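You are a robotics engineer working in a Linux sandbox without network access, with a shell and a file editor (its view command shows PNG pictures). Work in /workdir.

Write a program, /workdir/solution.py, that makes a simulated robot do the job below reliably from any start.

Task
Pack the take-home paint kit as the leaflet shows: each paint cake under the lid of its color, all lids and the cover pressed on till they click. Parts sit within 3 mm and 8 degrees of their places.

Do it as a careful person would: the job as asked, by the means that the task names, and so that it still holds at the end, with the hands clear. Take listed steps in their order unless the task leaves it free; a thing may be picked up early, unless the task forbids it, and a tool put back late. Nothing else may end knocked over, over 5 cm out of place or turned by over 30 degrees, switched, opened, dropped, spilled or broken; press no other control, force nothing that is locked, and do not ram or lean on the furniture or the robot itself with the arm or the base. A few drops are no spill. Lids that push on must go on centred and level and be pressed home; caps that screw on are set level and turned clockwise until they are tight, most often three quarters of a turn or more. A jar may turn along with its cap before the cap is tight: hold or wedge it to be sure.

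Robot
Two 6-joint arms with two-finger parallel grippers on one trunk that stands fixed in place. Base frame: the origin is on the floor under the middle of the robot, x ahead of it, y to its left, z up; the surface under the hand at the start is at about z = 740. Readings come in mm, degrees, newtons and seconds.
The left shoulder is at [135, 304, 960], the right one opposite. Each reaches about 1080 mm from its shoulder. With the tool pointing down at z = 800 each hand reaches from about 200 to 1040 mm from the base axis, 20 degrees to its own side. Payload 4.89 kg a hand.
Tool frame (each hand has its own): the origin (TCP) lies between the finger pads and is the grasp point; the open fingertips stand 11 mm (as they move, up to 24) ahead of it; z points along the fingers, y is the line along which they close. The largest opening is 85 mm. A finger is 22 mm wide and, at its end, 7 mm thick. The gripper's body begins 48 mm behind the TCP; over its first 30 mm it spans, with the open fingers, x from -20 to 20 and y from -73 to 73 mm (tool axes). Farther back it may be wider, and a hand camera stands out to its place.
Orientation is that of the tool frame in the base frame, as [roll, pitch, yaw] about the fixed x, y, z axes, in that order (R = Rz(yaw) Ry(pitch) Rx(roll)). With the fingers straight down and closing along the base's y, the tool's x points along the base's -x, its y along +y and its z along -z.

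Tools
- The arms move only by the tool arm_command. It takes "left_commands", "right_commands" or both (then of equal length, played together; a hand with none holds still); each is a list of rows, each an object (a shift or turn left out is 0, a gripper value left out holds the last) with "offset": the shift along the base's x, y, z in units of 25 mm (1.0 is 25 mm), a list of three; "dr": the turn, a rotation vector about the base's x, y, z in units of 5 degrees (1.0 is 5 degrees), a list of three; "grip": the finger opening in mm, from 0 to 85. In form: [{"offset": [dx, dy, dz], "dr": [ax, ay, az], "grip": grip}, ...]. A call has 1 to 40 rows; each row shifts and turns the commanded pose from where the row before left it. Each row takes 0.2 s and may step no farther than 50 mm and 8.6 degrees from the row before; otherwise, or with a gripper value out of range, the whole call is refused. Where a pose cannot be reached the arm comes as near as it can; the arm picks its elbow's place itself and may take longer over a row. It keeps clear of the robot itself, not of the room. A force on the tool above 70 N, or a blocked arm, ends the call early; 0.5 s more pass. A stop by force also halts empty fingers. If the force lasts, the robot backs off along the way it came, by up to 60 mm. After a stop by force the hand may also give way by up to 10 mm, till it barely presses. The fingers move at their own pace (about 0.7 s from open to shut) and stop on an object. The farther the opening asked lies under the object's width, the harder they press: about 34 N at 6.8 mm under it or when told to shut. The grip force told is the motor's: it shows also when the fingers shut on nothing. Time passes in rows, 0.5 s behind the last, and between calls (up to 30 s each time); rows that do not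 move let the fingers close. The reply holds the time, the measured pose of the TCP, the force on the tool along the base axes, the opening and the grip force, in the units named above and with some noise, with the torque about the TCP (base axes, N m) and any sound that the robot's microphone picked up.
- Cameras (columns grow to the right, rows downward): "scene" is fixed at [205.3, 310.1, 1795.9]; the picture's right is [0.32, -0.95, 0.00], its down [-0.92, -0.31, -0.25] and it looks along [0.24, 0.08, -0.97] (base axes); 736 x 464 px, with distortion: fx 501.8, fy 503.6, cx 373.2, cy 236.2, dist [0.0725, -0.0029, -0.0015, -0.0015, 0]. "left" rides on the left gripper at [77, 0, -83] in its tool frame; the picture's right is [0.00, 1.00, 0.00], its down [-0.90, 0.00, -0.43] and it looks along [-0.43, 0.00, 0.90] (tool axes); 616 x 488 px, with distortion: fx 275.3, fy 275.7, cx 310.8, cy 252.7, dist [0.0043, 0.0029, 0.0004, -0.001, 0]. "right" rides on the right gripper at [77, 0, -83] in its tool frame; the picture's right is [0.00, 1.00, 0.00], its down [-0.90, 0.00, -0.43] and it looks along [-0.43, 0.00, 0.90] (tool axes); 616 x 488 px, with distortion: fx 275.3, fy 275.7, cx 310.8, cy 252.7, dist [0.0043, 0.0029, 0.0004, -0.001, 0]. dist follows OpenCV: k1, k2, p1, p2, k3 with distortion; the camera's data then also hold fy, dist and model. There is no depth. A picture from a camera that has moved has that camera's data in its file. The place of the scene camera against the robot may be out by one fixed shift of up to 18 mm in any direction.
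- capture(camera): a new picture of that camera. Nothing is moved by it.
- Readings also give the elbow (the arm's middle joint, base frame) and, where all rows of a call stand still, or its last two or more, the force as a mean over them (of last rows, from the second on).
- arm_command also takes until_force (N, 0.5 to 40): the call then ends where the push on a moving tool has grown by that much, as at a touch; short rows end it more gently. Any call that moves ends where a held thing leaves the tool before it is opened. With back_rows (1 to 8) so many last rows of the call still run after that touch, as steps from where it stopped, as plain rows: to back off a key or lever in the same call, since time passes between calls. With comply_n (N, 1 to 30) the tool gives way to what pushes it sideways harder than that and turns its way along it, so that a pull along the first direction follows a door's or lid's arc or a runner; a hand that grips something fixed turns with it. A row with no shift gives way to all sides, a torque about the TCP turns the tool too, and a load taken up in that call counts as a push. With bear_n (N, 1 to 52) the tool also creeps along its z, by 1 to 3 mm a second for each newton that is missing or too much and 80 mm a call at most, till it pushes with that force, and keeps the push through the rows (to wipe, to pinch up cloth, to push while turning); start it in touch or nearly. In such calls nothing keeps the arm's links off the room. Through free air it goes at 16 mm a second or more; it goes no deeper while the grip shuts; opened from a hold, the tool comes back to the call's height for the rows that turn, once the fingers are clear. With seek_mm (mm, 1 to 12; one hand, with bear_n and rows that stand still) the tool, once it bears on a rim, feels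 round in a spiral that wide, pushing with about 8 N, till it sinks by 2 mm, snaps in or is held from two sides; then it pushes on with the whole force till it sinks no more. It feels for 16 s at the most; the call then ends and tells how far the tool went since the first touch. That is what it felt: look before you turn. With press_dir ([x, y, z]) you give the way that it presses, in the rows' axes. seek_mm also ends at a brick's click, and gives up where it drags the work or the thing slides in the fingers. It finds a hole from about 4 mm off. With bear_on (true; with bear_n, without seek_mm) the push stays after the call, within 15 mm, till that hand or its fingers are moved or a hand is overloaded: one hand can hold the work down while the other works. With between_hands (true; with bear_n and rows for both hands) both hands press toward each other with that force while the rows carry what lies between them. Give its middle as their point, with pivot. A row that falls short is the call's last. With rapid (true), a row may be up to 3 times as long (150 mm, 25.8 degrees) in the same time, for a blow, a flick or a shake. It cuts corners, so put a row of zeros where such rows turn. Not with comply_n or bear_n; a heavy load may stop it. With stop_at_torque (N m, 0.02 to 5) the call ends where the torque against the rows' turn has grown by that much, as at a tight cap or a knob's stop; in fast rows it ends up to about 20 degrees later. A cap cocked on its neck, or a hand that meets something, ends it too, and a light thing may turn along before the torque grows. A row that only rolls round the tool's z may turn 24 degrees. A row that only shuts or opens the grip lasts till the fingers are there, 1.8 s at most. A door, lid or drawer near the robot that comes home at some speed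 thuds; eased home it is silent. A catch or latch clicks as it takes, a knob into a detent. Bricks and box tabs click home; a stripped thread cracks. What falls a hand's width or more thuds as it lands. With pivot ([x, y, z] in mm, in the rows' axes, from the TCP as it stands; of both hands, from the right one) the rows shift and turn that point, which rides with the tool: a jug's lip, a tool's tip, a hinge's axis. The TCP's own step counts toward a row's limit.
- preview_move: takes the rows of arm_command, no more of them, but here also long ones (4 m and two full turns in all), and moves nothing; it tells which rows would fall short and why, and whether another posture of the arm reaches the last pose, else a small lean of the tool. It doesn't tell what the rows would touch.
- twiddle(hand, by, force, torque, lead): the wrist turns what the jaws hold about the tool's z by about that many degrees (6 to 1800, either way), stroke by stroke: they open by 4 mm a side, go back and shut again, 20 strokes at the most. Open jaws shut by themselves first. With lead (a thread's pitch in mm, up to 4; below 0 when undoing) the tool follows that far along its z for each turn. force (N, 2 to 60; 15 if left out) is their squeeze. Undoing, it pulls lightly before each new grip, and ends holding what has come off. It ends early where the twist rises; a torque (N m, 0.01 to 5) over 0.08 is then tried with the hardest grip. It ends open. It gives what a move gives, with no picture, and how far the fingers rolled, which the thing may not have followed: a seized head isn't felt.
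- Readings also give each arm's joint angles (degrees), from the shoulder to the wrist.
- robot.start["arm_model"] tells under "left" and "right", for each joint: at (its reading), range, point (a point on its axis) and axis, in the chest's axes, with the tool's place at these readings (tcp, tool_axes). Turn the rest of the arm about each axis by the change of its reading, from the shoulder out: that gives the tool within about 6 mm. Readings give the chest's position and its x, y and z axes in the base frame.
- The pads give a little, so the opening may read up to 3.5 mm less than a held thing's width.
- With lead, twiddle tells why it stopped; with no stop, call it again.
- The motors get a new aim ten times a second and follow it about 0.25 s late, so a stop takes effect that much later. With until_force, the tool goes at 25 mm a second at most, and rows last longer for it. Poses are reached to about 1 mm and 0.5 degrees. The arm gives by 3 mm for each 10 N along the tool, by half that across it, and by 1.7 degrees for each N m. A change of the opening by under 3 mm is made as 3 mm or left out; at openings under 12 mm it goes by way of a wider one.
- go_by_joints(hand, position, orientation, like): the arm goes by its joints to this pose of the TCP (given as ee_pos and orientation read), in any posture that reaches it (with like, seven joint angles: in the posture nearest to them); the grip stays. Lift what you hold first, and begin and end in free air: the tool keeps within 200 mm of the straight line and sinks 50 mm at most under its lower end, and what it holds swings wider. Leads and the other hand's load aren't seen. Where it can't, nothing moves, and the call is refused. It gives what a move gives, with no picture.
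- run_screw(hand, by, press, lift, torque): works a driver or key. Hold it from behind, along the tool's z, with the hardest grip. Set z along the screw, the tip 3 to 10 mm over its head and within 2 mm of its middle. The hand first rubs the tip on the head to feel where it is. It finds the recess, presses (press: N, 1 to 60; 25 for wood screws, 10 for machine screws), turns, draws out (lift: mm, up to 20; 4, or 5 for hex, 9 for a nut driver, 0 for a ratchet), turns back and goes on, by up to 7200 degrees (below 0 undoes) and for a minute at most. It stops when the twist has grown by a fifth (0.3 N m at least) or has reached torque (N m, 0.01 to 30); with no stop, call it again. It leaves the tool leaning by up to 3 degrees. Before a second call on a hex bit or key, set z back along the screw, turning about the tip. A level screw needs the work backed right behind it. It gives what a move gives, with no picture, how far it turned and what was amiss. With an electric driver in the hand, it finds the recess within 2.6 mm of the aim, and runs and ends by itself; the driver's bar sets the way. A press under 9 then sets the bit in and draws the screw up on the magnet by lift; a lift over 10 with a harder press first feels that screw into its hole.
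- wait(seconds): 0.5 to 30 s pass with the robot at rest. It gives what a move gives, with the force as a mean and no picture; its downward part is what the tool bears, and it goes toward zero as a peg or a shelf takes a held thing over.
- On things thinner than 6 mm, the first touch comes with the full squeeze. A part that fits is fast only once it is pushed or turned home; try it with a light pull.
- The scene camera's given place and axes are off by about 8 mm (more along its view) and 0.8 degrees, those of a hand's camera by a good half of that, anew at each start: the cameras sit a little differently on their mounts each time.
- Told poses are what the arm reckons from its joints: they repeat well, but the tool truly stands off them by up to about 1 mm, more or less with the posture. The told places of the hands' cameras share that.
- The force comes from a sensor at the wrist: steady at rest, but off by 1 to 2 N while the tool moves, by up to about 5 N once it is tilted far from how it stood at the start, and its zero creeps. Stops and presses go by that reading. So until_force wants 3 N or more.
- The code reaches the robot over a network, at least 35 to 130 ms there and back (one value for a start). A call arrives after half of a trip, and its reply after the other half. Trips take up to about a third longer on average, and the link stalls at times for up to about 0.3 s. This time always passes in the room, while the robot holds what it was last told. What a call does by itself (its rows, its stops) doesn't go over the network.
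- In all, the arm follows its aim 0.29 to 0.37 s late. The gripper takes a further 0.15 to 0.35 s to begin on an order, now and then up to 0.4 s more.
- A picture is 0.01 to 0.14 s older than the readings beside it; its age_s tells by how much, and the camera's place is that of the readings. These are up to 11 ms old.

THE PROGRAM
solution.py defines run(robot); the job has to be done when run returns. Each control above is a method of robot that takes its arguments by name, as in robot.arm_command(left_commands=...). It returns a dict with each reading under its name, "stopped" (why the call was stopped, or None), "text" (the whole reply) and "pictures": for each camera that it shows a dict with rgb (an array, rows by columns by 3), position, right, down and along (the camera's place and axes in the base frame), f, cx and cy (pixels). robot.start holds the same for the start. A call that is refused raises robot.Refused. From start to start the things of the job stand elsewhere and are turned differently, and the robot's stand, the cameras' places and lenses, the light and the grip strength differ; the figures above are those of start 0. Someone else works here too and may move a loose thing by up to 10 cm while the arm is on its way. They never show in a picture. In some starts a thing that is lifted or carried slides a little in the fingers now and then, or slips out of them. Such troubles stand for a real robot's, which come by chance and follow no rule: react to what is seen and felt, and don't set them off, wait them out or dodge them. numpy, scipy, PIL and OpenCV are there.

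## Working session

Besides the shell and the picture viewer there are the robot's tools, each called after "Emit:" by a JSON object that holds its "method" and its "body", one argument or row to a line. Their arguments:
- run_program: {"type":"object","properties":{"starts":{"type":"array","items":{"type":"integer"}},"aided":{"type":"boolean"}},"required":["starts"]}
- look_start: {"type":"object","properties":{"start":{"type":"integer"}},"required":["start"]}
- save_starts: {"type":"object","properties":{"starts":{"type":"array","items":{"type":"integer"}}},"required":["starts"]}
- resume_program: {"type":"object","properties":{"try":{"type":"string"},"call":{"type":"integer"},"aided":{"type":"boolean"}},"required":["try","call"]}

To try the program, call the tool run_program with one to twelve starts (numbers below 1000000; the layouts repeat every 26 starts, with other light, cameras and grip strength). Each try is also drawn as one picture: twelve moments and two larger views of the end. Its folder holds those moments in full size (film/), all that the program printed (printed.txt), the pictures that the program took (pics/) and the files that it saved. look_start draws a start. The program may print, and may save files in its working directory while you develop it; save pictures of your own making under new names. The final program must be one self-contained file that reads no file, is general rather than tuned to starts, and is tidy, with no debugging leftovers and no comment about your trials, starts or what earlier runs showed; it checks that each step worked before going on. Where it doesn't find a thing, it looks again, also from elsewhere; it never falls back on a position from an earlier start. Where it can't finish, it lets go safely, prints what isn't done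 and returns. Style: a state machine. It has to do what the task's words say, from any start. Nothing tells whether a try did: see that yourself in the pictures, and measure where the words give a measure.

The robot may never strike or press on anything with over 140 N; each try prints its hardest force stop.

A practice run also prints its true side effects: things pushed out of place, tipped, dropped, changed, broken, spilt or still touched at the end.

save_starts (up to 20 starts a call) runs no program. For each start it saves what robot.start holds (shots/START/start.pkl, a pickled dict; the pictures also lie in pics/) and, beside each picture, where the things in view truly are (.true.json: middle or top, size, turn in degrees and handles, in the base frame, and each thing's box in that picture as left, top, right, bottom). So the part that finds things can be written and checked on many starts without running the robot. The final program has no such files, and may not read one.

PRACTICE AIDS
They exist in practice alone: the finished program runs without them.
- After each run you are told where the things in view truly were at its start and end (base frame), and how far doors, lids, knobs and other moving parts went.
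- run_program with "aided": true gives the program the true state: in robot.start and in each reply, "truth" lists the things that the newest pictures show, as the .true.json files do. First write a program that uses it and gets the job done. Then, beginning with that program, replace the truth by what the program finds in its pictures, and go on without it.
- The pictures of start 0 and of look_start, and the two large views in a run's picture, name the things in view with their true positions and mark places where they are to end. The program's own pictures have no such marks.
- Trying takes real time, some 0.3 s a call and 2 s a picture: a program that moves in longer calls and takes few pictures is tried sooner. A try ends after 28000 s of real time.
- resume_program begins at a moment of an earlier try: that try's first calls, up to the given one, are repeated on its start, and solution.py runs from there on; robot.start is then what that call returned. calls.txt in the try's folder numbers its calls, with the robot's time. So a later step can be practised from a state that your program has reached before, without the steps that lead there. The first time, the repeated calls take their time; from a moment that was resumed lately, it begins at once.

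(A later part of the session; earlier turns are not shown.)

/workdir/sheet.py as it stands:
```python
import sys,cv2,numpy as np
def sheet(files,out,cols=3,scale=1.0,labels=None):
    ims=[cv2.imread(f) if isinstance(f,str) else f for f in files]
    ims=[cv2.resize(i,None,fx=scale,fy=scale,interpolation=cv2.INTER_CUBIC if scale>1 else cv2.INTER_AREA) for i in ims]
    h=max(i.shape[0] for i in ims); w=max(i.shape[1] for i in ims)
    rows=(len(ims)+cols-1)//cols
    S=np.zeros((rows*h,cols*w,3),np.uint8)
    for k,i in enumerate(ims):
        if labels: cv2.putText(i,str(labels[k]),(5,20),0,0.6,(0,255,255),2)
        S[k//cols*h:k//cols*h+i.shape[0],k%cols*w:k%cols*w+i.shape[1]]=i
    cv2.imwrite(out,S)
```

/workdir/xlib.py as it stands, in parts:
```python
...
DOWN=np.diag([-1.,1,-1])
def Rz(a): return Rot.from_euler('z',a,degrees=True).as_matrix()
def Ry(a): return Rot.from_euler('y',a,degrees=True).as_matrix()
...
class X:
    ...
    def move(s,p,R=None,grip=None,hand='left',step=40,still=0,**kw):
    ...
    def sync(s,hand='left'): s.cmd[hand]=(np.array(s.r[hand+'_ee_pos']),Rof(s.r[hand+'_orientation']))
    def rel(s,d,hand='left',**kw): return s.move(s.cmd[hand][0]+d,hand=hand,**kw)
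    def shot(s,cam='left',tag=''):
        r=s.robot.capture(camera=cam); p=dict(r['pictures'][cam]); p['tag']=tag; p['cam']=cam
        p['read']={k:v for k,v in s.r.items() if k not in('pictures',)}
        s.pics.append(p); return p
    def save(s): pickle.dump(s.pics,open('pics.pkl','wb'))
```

View /workdir/v/a.png

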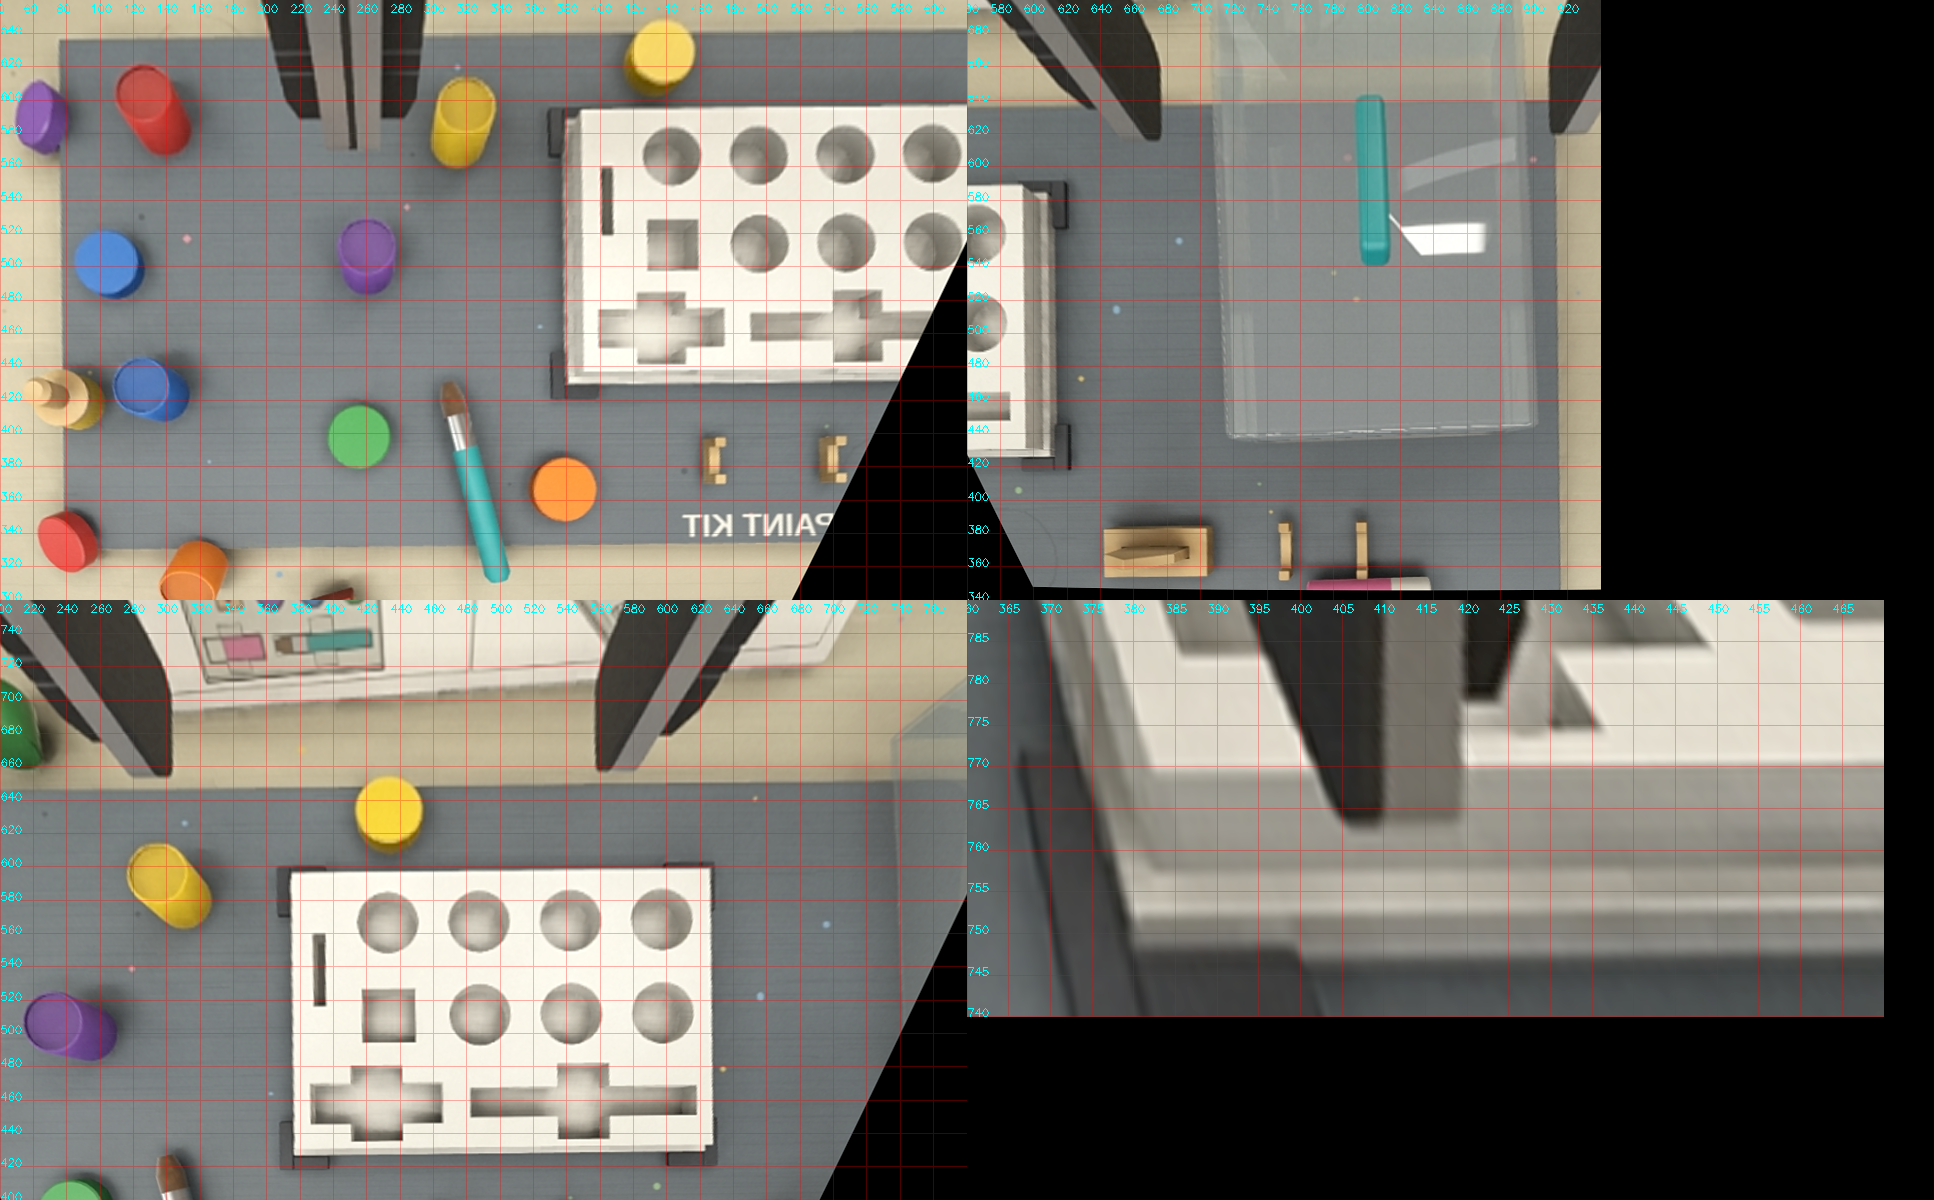

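```bash
cd /workdir; cat > solution.py <<'E'
import sys; sys.path.insert(0,'/workdir')
from xlib import *
def run(robot):
    x=X(robot)
    def rows(steps,**kw):
        r=robot.arm_command(left_commands=[dict(offset=list(np.array(s)/25.)) for s in steps],**kw); x.r=r
        x.cmd['left']=(x.cmd['left'][0]+np.sum(steps,0),x.cmd['left'][1])
        print('rows',x.cmd['left'][0].round(2),(np.array(r['left_ee_pos'])-x.cmd['left'][0]).round(2),r['left_joint angles'])
    x.move([950,300,1150],Ry(-30)@DOWN) if 0 else 0
    x.move([600,-0+100,900],DOWN,hand='left') if 0 else 0
    x.move([450,-350,1100],DOWN,hand='right')
    x.move([690,-120,860],DOWN,still=1)
    for i in range(8): rows([[3,3,3],[3,3,3],[-3,-3,-3],[-3+.14,-3+.2,-3]])
    for i in range(5): rows([[-3,-3,3],[-3,-3,3],[3,3,-3],[3+.14,3+.2,-3]])
    for i in range(5): rows([[.14,.2,-2]]*2)
    x.move([520,200,830],DOWN,grip=0); x.sync()
    for g in(0,37,85):
        x.move([520,200,790],grip=g,still=3); x.move([520,200,755],step=2,until_force=4)
    x.move([574,316,850],grip=50,still=1); x.shot(tag='pre')
    x.move([574,316,791.5]); x.rel([0,0,0],grip=0,still=4); x.shot(tag='held')
    x.rel([0,0,50]); W=np.array([505.3+46.8,495-12,0])
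    x.move(W+[0,0,830],still=1); x.shot(tag='hover')
    for d in([0,0],[.8,0],[0,-.8],[1.4,0],[0,1.4],[-2.2,0]):
        x.move(W+[*d,815],step=5,still=1); x.move(W+[*d,785],step=1.5,until_force=6); 
        x.move(W+[*d,825])
    x.move(W+[2.2,1.2,812],step=5); x.shot(tag='rim')
    r=x.rel([0,0,0],still=3,bear_n=12,seek_mm=4); print(r['text']); x.sync()
    x.rel([0,0,0],grip=42,still=3); x.rel([0,0,60]); x.shot(tag='placed')
    x.move([619,435,840],grip=52,still=1); x.shot(tag='pre')
    x.move([619,435,776.5]); x.rel([0,0,0],grip=0,still=4); x.shot(tag='held')
    x.rel([0,0,50]); x.move(W+[0,0,825],still=1); x.shot(tag='hover')
    x.move(W+[0,0,812],step=5); x.move(W+[0,0,790],step=1,until_force=5); x.shot(tag='rim')
    for i in range(10):
        r=x.rel([0,0,-1],still=2)
        if r['left_wrist_force'][2]>35: break
    print(r['text'])
    x.sync(); x.rel([0,0,0],grip=46,still=3); x.rel([0,0,60]); x.shot(tag='placed')
    x.move([500,600,900]); x.move([555,803,890],Rz(-1.5)@DOWN,grip=40,still=1); x.shot(tag='pre')
    x.move([555,803,827]); x.rel([0,0,0],grip=0,still=4); x.shot(tag='held')
    x.rel([0,0,70]); x.move([505.3,495,890],Rz(90)@DOWN,still=1); x.shot(tag='hover')
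    x.move([505.3,495,850],step=10,still=1); x.shot(tag='hover')
    x.move([505.3,495,820],step=1,until_force=5); x.shot(tag='rim')
    for i in range(14):
        r=x.rel([0,0,-1],still=2)
        if r['left_wrist_force'][2]>45: break
    x.sync(); x.rel([0,0,0],grip=46,still=3); x.rel([0,0,60]); x.shot(tag='placed')
    x.save()
E
```

```text
(no output)
```

Emit:
{"method": "run_program", "body": {
  "starts": [0],
  "aided": true
}}

```text
start 0: the program ran to its end; ended at 170 s after 113 calls; force stops 0; side effects: none; picture: runs/006_start0/film.png
truly, at the start (base frame, mm): paint cake middle [583.0, 140.0, 766.0], turned -45.0 degrees; paint cake middle [315.0, 157.0, 760.0], turned 87.0 degrees; paint cake middle [574.0, 316.0, 766.0], turned -107.0 degrees; paint cake middle [674.0, 215.0, 756.0], turned 83.0 degrees; paint cake middle [423.0, 137.0, 766.0], turned -4.0 degrees; paint cake middle [498.0, 261.0, 766.0], turned -9.0 degrees; paint dauber middle [419.0, 86.0, 771.0], turned -19.0 degrees; flower stamp middle [285.0, 240.0, 754.0], turned 161.0 degrees; wooden house middle [370.0, 675.0, 772.0], turned -90.0 degrees; kit brush middle [369.0, 322.0, 759.0], turned -14.0 degrees; paste stick middle [343.0, 799.0, 762.0], turned 89.0 degrees; paint lid middle [335.0, 78.0, 753.0], turned -114.0 degrees; paint lid middle [364.0, 375.0, 757.0], turned 1.0 degrees; paint lid middle [619.0, 435.0, 757.0], turned -86.0 degrees; paint lid middle [396.0, 255.0, 757.0], turned -5.0 degrees; paint lid middle [500.0, 108.0, 757.0], turned -145.0 degrees
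truly, at the end (base frame, mm): paint cake middle [583.0, 140.0, 766.0], turned -45.0 degrees; paint cake middle [315.0, 157.0, 759.0], turned 87.0 degrees; paint cake middle [674.0, 215.0, 756.0], turned 83.0 degrees; paint cake middle [423.0, 137.0, 766.0], turned -4.0 degrees; paint cake middle [497.0, 264.0, 766.0], turned -5.0 degrees; paint dauber middle [419.0, 86.0, 771.0], turned -19.0 degrees; flower stamp middle [285.0, 240.0, 754.0], turned 161.0 degrees; wooden house middle [370.0, 675.0, 772.0], turned -90.0 degrees; kit brush middle [369.0, 322.0, 759.0], turned -14.0 degrees; paste stick middle [343.0, 799.0, 762.0], turned 89.0 degrees; paint lid middle [335.0, 78.0, 753.0], turned -115.0 degrees; paint lid middle [364.0, 375.0, 757.0], turned 1.0 degrees; paint lid middle [553.0, 483.0, 784.0], turned -81.0 degrees; paint lid middle [396.0, 255.0, 757.0], turned -5.0 degrees; paint lid middle [500.0, 108.0, 757.0], turned -145.0 degrees; paint lid middle [591.0, 64.0, 752.0], turned 81.0 degrees
ne real 4.4 []
move left [505.3 495.  850. ] err [-0.2 -0.5 -4.2] [ 0.1 -0.1 -0.2] t 144.8 F [-0.5, -0.5, -1.8] open 14.0 None real 3.2 []
move left [505.3 495.  820. ] err [-0.1 -0.9 20.9] [-0.  -0.1 -0.2] t 147.3 F [-0.9, -0.7, -1.6] open 14.0 stopped in row 9 (left hand): the force on the tool changed by as much as was asked; the commanded pose now lies on the row's line, as far along as the tool got real 5.5 ["stopped in row 9 (left hand): the force on the tool changed by as much as was asked; the commanded pose now lies on the row's line, as far along as the tool got"]
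move left [505.2 494.1 839.9] err [ 0.  -0.1  0.7] [-0.1 -0.1  0. ] t 148.8 F [-1.7, -1.3, 1.3] open 14.0 None real 3.6 []
move left [505.2 494.1 838.9] err [ 0.1 -0.1  1.6] [-0.  -0.1 -0. ] t 150.2 F [-1.4, -0.7, 3.0] open 14.0 None real 3.6 []
move left [505.2 494.1 837.9] err [ 0.1 -0.1  2.6] [-0.  -0.1 -0. ] t 151.5 F [-2.1, -0.9, 5.9] open 14.0 None real 3.4 []
move left [505.2 494.1 836.9] err [ 0.2 -0.1  3.6] [-0.  -0.1 -0. ] t 152.8 F [-2.6, -1.1, 8.1] open 14.0 None real 2.9 []
move left [505.2 494.1 835.9] err [ 0.2 -0.1  4.6] [0. 0. 0.] t 154.1 F [-3.1, -1.3, 10.8] open 14.0 None real 2.9 []
move left [505.2 494.1 834.9] err [0.3 0.  5.6] [0. 0. 0.] t 155.5 F [-3.5, -1.4, 13.3] open 14.0 None real 2.7 []
move left [505.2 494.1 833.9] err [0.3 0.  6.6] [-0.  -0.1 -0. ] t 156.8 F [-4.2, -1.7, 16.0] open 14.0 None real 2.6 []
move left [505.2 494.1 832.9] err [0.4 0.  7.6] [-0.  -0.1 -0. ] t 158.2 F [-4.8, -1.8, 18.6] open 14.0 None real 2.8 []
move left [505.2 494.1 831.9] err [0.6 0.6 7.1] [ 0.3 -0.   0.1] t 159.5 F [-0.8, -4.3, 11.7] open 14.0 None real 2.5 []
move left [505.2 494.1 830.9] err [0.8 0.3 3.9] [0.9 0.1 0. ] t 160.8 F [-2.3, -2.7, 11.2] open 14.0 None real 3.4 []
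move left [505.2 494.1 829.9] err [0.8 0.3 4.9] [0.9 0.1 0. ] t 162.2 F [-2.9, -3.0, 14.0] open 14.0 None real 3.8 []
move left [505.2 494.1 828.9] err [0.8 0.3 5.9] [0.9 0.1 0.1] t 163.5 F [-3.4, -3.4, 16.4] open 14.0 None real 3.1 []
move left [505.2 494.1 827.9] err [0.8 0.3 6.9] [0.9 0.1 0.1] t 164.9 F [-1.1, -2.5, 18.5] open 14.0 None real 2.6 []
move left [505.2 494.1 826.9] err [0.8 0.3 7.9] [0.9 0.1 0.1] t 166.2 F [-1.6, -2.9, 21.2] open 14.0 None real 2.7 []
move left [506.  494.4 834.8] err [-0.1  0.1  0. ] [0. 0. 0.] t 169.2 F [-0.6, -0.4, 0.2] open 46.3 None real 4.6 []
move left [506.  494.4 894.8] err [-0.5  0.  -7.9] [-1.1  0.  -0. ] t 170.3 F [-1.0, -0.5, -0.3] open 46.3 None real 1.5 []
```

```bash
cd /workdir; grep -v -E '^(right_|chest|left_(joint|elbow|ee_|orien))' runs/006_start0/printed.txt | sed -e 's/move left //' -e 's/stopped in row.*real/STOP/' -e 's/\["stopped in.*//' | cut -c1-260 | head -110; python3 -c "
from dev import *
P=pickle.load(open('runs/006_start0/pics.pkl','rb'))
sheet([p['rgb'][::-1,::-1,::-1].copy() for p in P],'v/a.png',4,0.8,[p['tag'] for p in P])
"
```

```text
move right [ 450 -350 1100] err [-0.5  0.  -0.4] [ 0.3 -0.1  0. ] t 2.7 F [-0.3, 0.4, 0.0] open 85.3 None real 3.0 []
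[ 690 -120  860] err [-0.3 -0.6  0.3] [ 0.1 -0.1  0. ] t 7.2 F [-0.6, -0.3, -0.5] open 85.3 None real 5.0 []
rows [ 690.14 -119.8   860.  ] [-0.14 -0.4   0.4 ] [31.4, 53.6, 0.0, 52.7, 106.4, 90.1, 31.4]
rows [ 690.28 -119.6   860.  ] [ 0.02 -0.7   0.8 ] [31.3, 53.6, 0.0, 52.6, 106.3, 90.1, 31.4]
rows [ 690.42 -119.4   860.  ] [ 0.08 -0.8   0.5 ] [31.3, 53.7, 0.0, 52.5, 106.3, 90.1, 31.4]
rows [ 690.56 -119.2   860.  ] [-0.16 -0.7   0.7 ] [31.3, 53.6, 0.0, 52.6, 106.4, 90.1, 31.4]
rows [ 690.7 -119.   860. ] [-0.4 -0.6  0.6] [31.3, 53.6, 0.0, 52.7, 106.4, 90.1, 31.4]
rows [ 690.84 -118.8   860.  ] [-0.44 -1.    0.2 ] [31.3, 53.6, 0.0, 52.7, 106.4, 90.1, 31.4]
rows [ 690.98 -118.6   860.  ] [-0.48 -0.9   1.  ] [31.3, 53.6, 0.0, 52.6, 106.3, 90.1, 31.4]
rows [ 691.12 -118.4   860.  ] [-0.42 -0.9   0.1 ] [31.3, 53.7, 0.0, 52.6, 106.4, 90.1, 31.4]
rows [ 691.26 -118.2   860.  ] [-0.26 -0.6   0.4 ] [31.2, 53.6, 0.0, 52.7, 106.4, 90.1, 31.3]
rows [ 691.4 -118.   860. ] [-0.5 -0.8  0.6] [31.2, 53.6, 0.0, 52.7, 106.4, 90.1, 31.3]
rows [ 691.54 -117.8   860.  ] [-0.84 -0.7   0.  ] [31.2, 53.6, 0.0, 52.8, 106.5, 90.1, 31.3]
rows [ 691.68 -117.6   860.  ] [-0.68 -0.7   0.4 ] [31.2, 53.6, 0.0, 52.8, 106.5, 90.1, 31.3]
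rows [ 691.82 -117.4   860.  ] [-0.72 -0.8   0.9 ] [31.2, 53.5, 0.0, 52.8, 106.4, 90.1, 31.2]
rows [ 692.1 -117.   856. ] [-0.8 -1.3  0.7] [31.2, 53.7, 0.0, 53.0, 106.9, 90.1, 31.3]
rows [ 692.38 -116.6   852.  ] [-0.68 -0.4   0.7 ] [31.1, 53.9, 0.0, 53.4, 107.4, 90.1, 31.2]
rows [ 692.66 -116.2   848.  ] [-1.16 -1.1   0.4 ] [31.1, 54.1, 0.0, 53.6, 107.8, 90.1, 31.2]
rows [ 692.94 -115.8   844.  ] [-0.74 -1.2   0.5 ] [31.1, 54.3, 0.0, 53.7, 108.2, 90.1, 31.1]
rows [ 693.22 -115.4   840.  ] [-1.42 -0.7   0.5 ] [31.0, 54.4, 0.0, 54.2, 108.8, 90.1, 31.1]
[520 200 830] err [-0.5 -0.7  0.4] [-0.1 -0.3 -0. ] t 35.6 F [-0.1, -0.3, -0.4] open 0.0 None real 2.0 []
[520 200 790] err [-0.7  0.   0.4] [0.2 0.1 0. ] t 37.3 F [-0.3, -0.3, 0.4] open 0.0 None real 1.3 []
[520 200 755] err [ 0.  -0.8 21. ] [0.2 0.2 0. ] t 39.9 F [-0.5, -0.4, 0.4] open 0.0 STOP 3.8 
[520 200 790] err [-0.6  0.6 -0.2] [ 0.  -0.1 -0. ] t 41.4 F [-0.5, -0.4, -0.6] open 36.9 None real 1.5 []
[520 200 755] err [ 0.1  0.7 20. ] [0. 0. 0.] t 44.0 F [-0.3, -0.3, 0.8] open 36.9 STOP 2.8 
[520 200 790] err [-0.1 -0.5 -0.2] [-0.2  0.3  0. ] t 46.2 F [-0.4, -0.2, -0.4] open 84.8 None real 3.4 []
[520 200 755] err [ 0.3 -0.7  8.3] [-0.1  0.3  0. ] t 50.2 F [-0.2, -0.4, 0.7] open 85.3 STOP 4.0 
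[574 316 850] err [-0.5  0.1 -0.3] [-0.2 -0.2  0. ] t 52.0 F [-0.6, -0.7, 0.2] open 49.9 None real 3.4 []
[574.  316.  791.5] err [-0.2  0.2  0. ] [-0.1 -0.1 -0.1] t 53.4 F [-0.4, -0.4, -0.2] open 49.9 None real 0.8 []
[574.  316.  791.5] err [-0.2  0.4 -0.2] [-0.1 -0.2 -0.1] t 55.7 F [-0.4, -0.4, 0.1] open 31.7 None real 3.6 []
[574.  316.  841.5] err [-0.7  0.5  0.1] [-0.1 -0.1 -0.1] t 57.0 F [0.0, -0.7, -0.8] open 31.7 None real 2.4 []
[552.1 483.  830. ] err [-0.6  0.4 -0.3] [-0.1 -0.2 -0.1] t 59.0 F [-0.5, -0.6, -0.7] open 31.7 None real 2.8 []
[552.1 483.  815. ] err [-0.5  0.2  0. ] [-0.1 -0.2 -0.1] t 60.7 F [-0.6, -0.4, -0.3] open 31.7 None real 1.9 []
[552.1 483.  785. ] err [-0.4  0.  11.3] [-0.1 -0.2 -0.1] t 64.2 F [-0.1, -0.2, 0.6] open 31.7 STOP 4.5 
[552.1 483.  825. ] err [-0.4  0.2  0.4] [0. 0. 0.] t 65.2 F [-0.4, -0.5, -0.6] open 31.7 None real 2.0 []
[552.9 483.  815. ] err [0.1 0.6 0.2] [0. 0. 0.] t 66.7 F [-0.5, -0.5, -0.5] open 31.7 None real 2.1 []
[552.9 483.  785. ] err [-0.6  0.1 11.4] [0. 0. 0.] t 70.6 F [-0.3, -0.5, 0.4] open 31.7 STOP 6.8 
[552.9 483.  825. ] err [ 0.5  0.5 -0.2] [0. 0. 0.] t 71.5 F [-0.7, -0.3, -0.3] open 31.7 None real 2.2 []
[552.1 482.2 815. ] err [ 0.5  0.1 -0.3] [0. 0. 0.] t 73.0 F [-0.6, -0.6, -0.3] open 31.7 None real 2.0 []
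[552.1 482.2 785. ] err [ 0.3  0.2 11.2] [0. 0. 0.] t 76.8 F [-0.2, 0.0, 0.9] open 31.7 STOP 6.1 
[552.1 482.2 825. ] err [-0.4  0.1  0.4] [0. 0. 0.] t 77.8 F [-0.3, -0.8, -0.4] open 31.7 None real 2.5 []
[553.5 483.  815. ] err [-0.3 -0.5  0. ] [0. 0. 0.] t 79.3 F [0.0, -0.1, 0.1] open 31.7 None real 2.7 []
[553.5 483.  785. ] err [-0.4 -0.1 11.4] [0. 0. 0.] t 83.0 F [-0.3, -0.4, 0.4] open 31.7 STOP 8.8 
[553.5 483.  825. ] err [ 0.9  0.5 -0.3] [0. 0. 0.] t 83.9 F [-0.1, -0.2, -0.6] open 31.7 None real 2.8 []
[552.1 484.4 815. ] err [ 0.9  0.6 -0.4] [0. 0. 0.] t 85.4 F [-0.8, -0.4, -0.6] open 31.7 None real 3.0 []
[552.1 484.4 785. ] err [ 0.4  0.  11.3] [0. 0. 0.] t 89.3 F [-0.5, -0.5, 0.4] open 31.7 STOP 8.8 
[552.1 484.4 825. ] err [0.3 0.3 0.3] [0. 0. 0.] t 90.2 F [-0.6, -0.2, -0.8] open 31.7 None real 2.5 []
[549.9 483.  815. ] err [ 0.3  0.8 -0.2] [0. 0. 0.] t 91.8 F [-0.7, -0.3, -0.3] open 31.7 None real 2.5 []
[549.9 483.  785. ] err [ 0.2  0.7 24. ] [0. 0. 0.] t 93.9 F [-0.4, 0.1, 0.1] open 31.7 STOP 4.8 
[549.9 483.  825. ] err [-0.3 -0.7  0. ] [0. 0. 0.] t 94.8 F [-0.6, -0.5, -0.5] open 31.7 None real 2.2 []
[554.3 484.2 812. ] err [ 0.3 -0.3  0.9] [0. 0. 0.] t 96.2 F [-0.4, -0.3, 0.1] open 31.7 None real 3.1 []
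[554.3 484.2 812. ] err [ -1.1  -0.5 -15.7] [ 0.   0.1 -0. ] t 99.3 F [-0.8, -0.1, 1.0] open 31.7 STOP 7.2 ['the left tool went since the first touch: [-0.5, -0.2, -11.9]', 'stopped in row 4 (left hand): it sank and bears again, or is held from two sides; the 
t: 99.3
left_wrist_force: [-0.8, -0.1, 1.0]
left_mean force: [-2.47, -0.27, 4.98]
left_ft_torque: [0.02, -0.13, 0.01]
left_opening: 31.7
left_gripper_force: 33.7
left joints allow a turn about the tool's z of: [150.0, -190.0]
the left tool went since the first touch: [-0.5, -0.2, -11.9]
stopped in row 4 (left hand): it sank and bears again, or is held from two sides; the commanded pose is now the measured one
[553.2 483.7 796.3] err [0. 0. 0.] [0. 0. 0.] t 101.2 F [-0.6, 0.1, -0.2] open 42.4 None real 2.8 []
[553.2 483.7 856.3] err [0.1 0.4 0.2] [-0.  -0.1  0. ] t 102.4 F [-0.3, -0.1, -0.2] open 42.4 None real 1.8 []
[619 435 840] err [ 0.   0.2 -0.5] [0. 0. 0.] t 104.1 F [-0.8, -0.2, 0.1] open 52.5 None real 1.7 []
[619.  435.  776.5] err [ 0.5  0.4 -0.2] [0.  0.1 0. ] t 105.3 F [-0.6, -0.5, 0.4] open 52.5 None real 1.0 []
[619.  435.  776.5] err [ 0.3  0.4 -0.2] [0. 0. 0.] t 107.7 F [-0.1, -0.2, -0.2] open 36.9 None real 3.1 []
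[619.  435.  826.5] err [ 0.   0.2 -0.2] [0. 0. 0.] t 109.0 F [-0.2, -0.4, -0.8] open 36.4 None real 1.9 []
[552.1 483.  825. ] err [ 0.3  0.  -0.2] [-0.  -0.   0.1] t 110.5 F [-0.4, -0.8, -0.3] open 36.4 None real 2.3 []
[552.1 483.  812. ] err [ 0.2 -0.1  0.2] [0. 0. 0.] t 112.0 F [-0.6, 0.0, -0.1] open 36.4 None real 2.7 []
[552.1 483.  790. ] err [ 0.6  0.1 18.8] [0. 0. 0.] t 113.9 F [-0.6, -0.7, 0.0] open 36.4 STOP 4.8 
[552.7 483.1 807.8] err [-0.1 -0.1  0.1] [0. 0. 0.] t 115.4 F [-0.6, -0.7, -0.3] open 36.4 None real 2.7 []
[552.7 483.1 806.8] err [-0.1  0.1  0.2] [0. 0. 0.] t 116.7 F [-0.6, -0.8, -0.1] open 36.4 None real 3.0 []
[552.7 483.1 805.8] err [-0.2  0.1  0. ] [0. 0. 0.] t 118.0 F [-0.6, -0.6, -0.1] open 36.4 None real 3.2 []
[552.7 483.1 804.8] err [-0.2 -0.2  0.1] [0. 0. 0.] t 119.4 F [-0.9, -0.4, 0.3] open 36.4 None real 3.9 []
[552.7 483.1 803.8] err [0.  0.  0.1] [0. 0. 0.] t 120.7 F [-0.6, -0.6, 0.2] open 36.4 None real 3.9 []
[552.7 483.1 802.8] err [0.  0.  0.8] [0. 0. 0.] t 122.1 F [0.0, -0.5, 2.1] open 36.4 None real 4.4 []
[552.7 483.1 801.8] err [ 0.  -0.1  1.7] [0. 0. 0.] t 123.4 F [-0.4, -0.6, 3.1] open 36.4 None real 3.6 []
[552.7 483.1 800.8] err [0.2 0.  2.6] [0. 0. 0.] t 124.8 F [-0.6, -0.7, 5.7] open 36.4 None real 3.9 []
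[552.7 483.1 799.8] err [-0.1 -0.1  3.6] [ 0.1 -0.1 -0. ] t 126.1 F [0.3, -0.4, 7.8] open 36.4 None real 4.1 []
[552.7 483.1 798.8] err [0.  0.1 4.6] [0. 0. 0.] t 127.4 F [-1.4, -0.7, 10.3] open 36.4 None real 4.0 []
t: 127.4
left_wrist_force: [-1.4, -0.7, 10.3]
left_mean force: [-1.48, -0.89, 10.57]
left_ft_torque: [0.08, -0.02, -0.01]
left_opening: 36.4
left_gripper_force: 33.6
left joints allow a turn about the tool's z of: [150.0, -190.0]
[552.7 483.2 803.4] err [ 0.  -0.1  0.3] [0. 0. 0.] t 129.8 F [-0.3, -0.6, 0.5] open 46.3 None real 4.3 []
[552.7 483.2 863.4] err [-0.8  0.4 -4. ] [0. 0. 0.] t 130.9 F [-0.5, -0.1, 0.1] open 46.3 None real 1.5 []
[500 600 900] err [-0.8  0.4 -3.7] [-0.1  0.   0. ] t 132.6 F [-0.4, -0.6, -0.2] open 46.3 None real 1.5 []
[555 803 890] err [-0.6  0.4 -4.6] [-0.2  0.2 -0.1] t 134.8 F [-0.8, -0.3, -0.4] open 40.3 None real 2.0 []
[555 803 827] err [-0.7 -1.  -4.5] [-0.2  0.2 -0.1] t 136.0 F [-0.5, -0.2, 0.5] open 40.3 None real 1.3 []
[555. 803. 827.] err [-0.6 -0.7 -4.4] [-0.1  0.2 -0.1] t 138.4 F [-0.6, -0.5, 0.8] open 14.0 None real 4.0 []
[555. 803. 897.] err [-0.3 -0.1 -4.8] [-0.1  0.2  0. ] t 139.7 F [-0.3, 0.2, -2.2] open 14.0 None real 2.0 []
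[505.3 495.  890. ] err [-0.3 -0.2 -4.8] [ 0.   0.3 -0.2] t 143.0 F [-0.2, -0.2, -1.7] open 14.0 None real 4.4 []
[505.3 495.  850. ] err [-0.2 -0.5 -4.2] [ 0.1 -0.1 -0.2] t 144.8 F [-0.5, -0.5, -1.8] open 14.0 None real 3.2 []
[505.3 495.  820. ] err [-0.1 -0.9 20.9] [-0.  -0.1 -0.2] t 147.3 F [-0.9, -0.7, -1.6] open 14.0 STOP 5.5 
[505.2 494.1 839.9] err [ 0.  -0.1  0.7] [-0.1 -0.1  0. ] t 148.8 F [-1.7, -1.3, 1.3] open 14.0 None real 3.6 []
[505.2 494.1 838.9] err [ 0.1 -0.1  1.6] [-0.  -0.1 -0. ] t 150.2 F [-1.4, -0.7, 3.0] open 14.0 None real 3.6 []
[505.2 494.1 837.9] err [ 0.1 -0.1  2.6] [-0.  -0.1 -0. ] t 151.5 F [-2.1, -0.9, 5.9] open 14.0 None real 3.4 []
[505.2 494.1 836.9] err [ 0.2 -0.1  3.6] [-0.  -0.1 -0. ] t 152.8 F [-2.6, -1.1, 8.1] open 14.0 None real 2.9 []
[505.2 494.1 835.9] err [ 0.2 -0.1  4.6] [0. 0. 0.] t 154.1 F [-3.1, -1.3, 10.8] open 14.0 None real 2.9 []
[505.2 494.1 834.9] err [0.3 0.  5.6] [0. 0. 0.] t 155.5 F [-3.5, -1.4, 13.3] open 14.0 None real 2.7 []
[505.2 494.1 833.9] err [0.3 0.  6.6] [-0.  -0.1 -0. ] t 156.8 F [-4.2, -1.7, 16.0] open 14.0 None real 2.6 []
[505.2 494.1 832.9] err [0.4 0.  7.6] [-0.  -0.1 -0. ] t 158.2 F [-4.8, -1.8, 18.6] open 14.0 None real 2.8 []
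[505.2 494.1 831.9] err [0.6 0.6 7.1] [ 0.3 -0.   0.1] t 159.5 F [-0.8, -4.3, 11.7] open 14.0 None real 2.5 []
[505.2 494.1 830.9] err [0.8 0.3 3.9] [0.9 0.1 0. ] t 160.8 F [-2.3, -2.7, 11.2] open 14.0 None real 3.4 []
[505.2 494.1 829.9] err [0.8 0.3 4.9] [0.9 0.1 0. ] t 162.2 F [-2.9, -3.0, 14.0] open 14.0 None real 3.8 []
[505.2 494.1 828.9] err [0.8 0.3 5.9] [0.9 0.1 0.1] t 163.5 F [-3.4, -3.4, 16.4] open 14.0 None real 3.1 []
[505.2 494.1 827.9] err [0.8 0.3 6.9] [0.9 0.1 0.1] t 164.9 F [-1.1, -2.5, 18.5] open 14.0 None real 2.6 []
```

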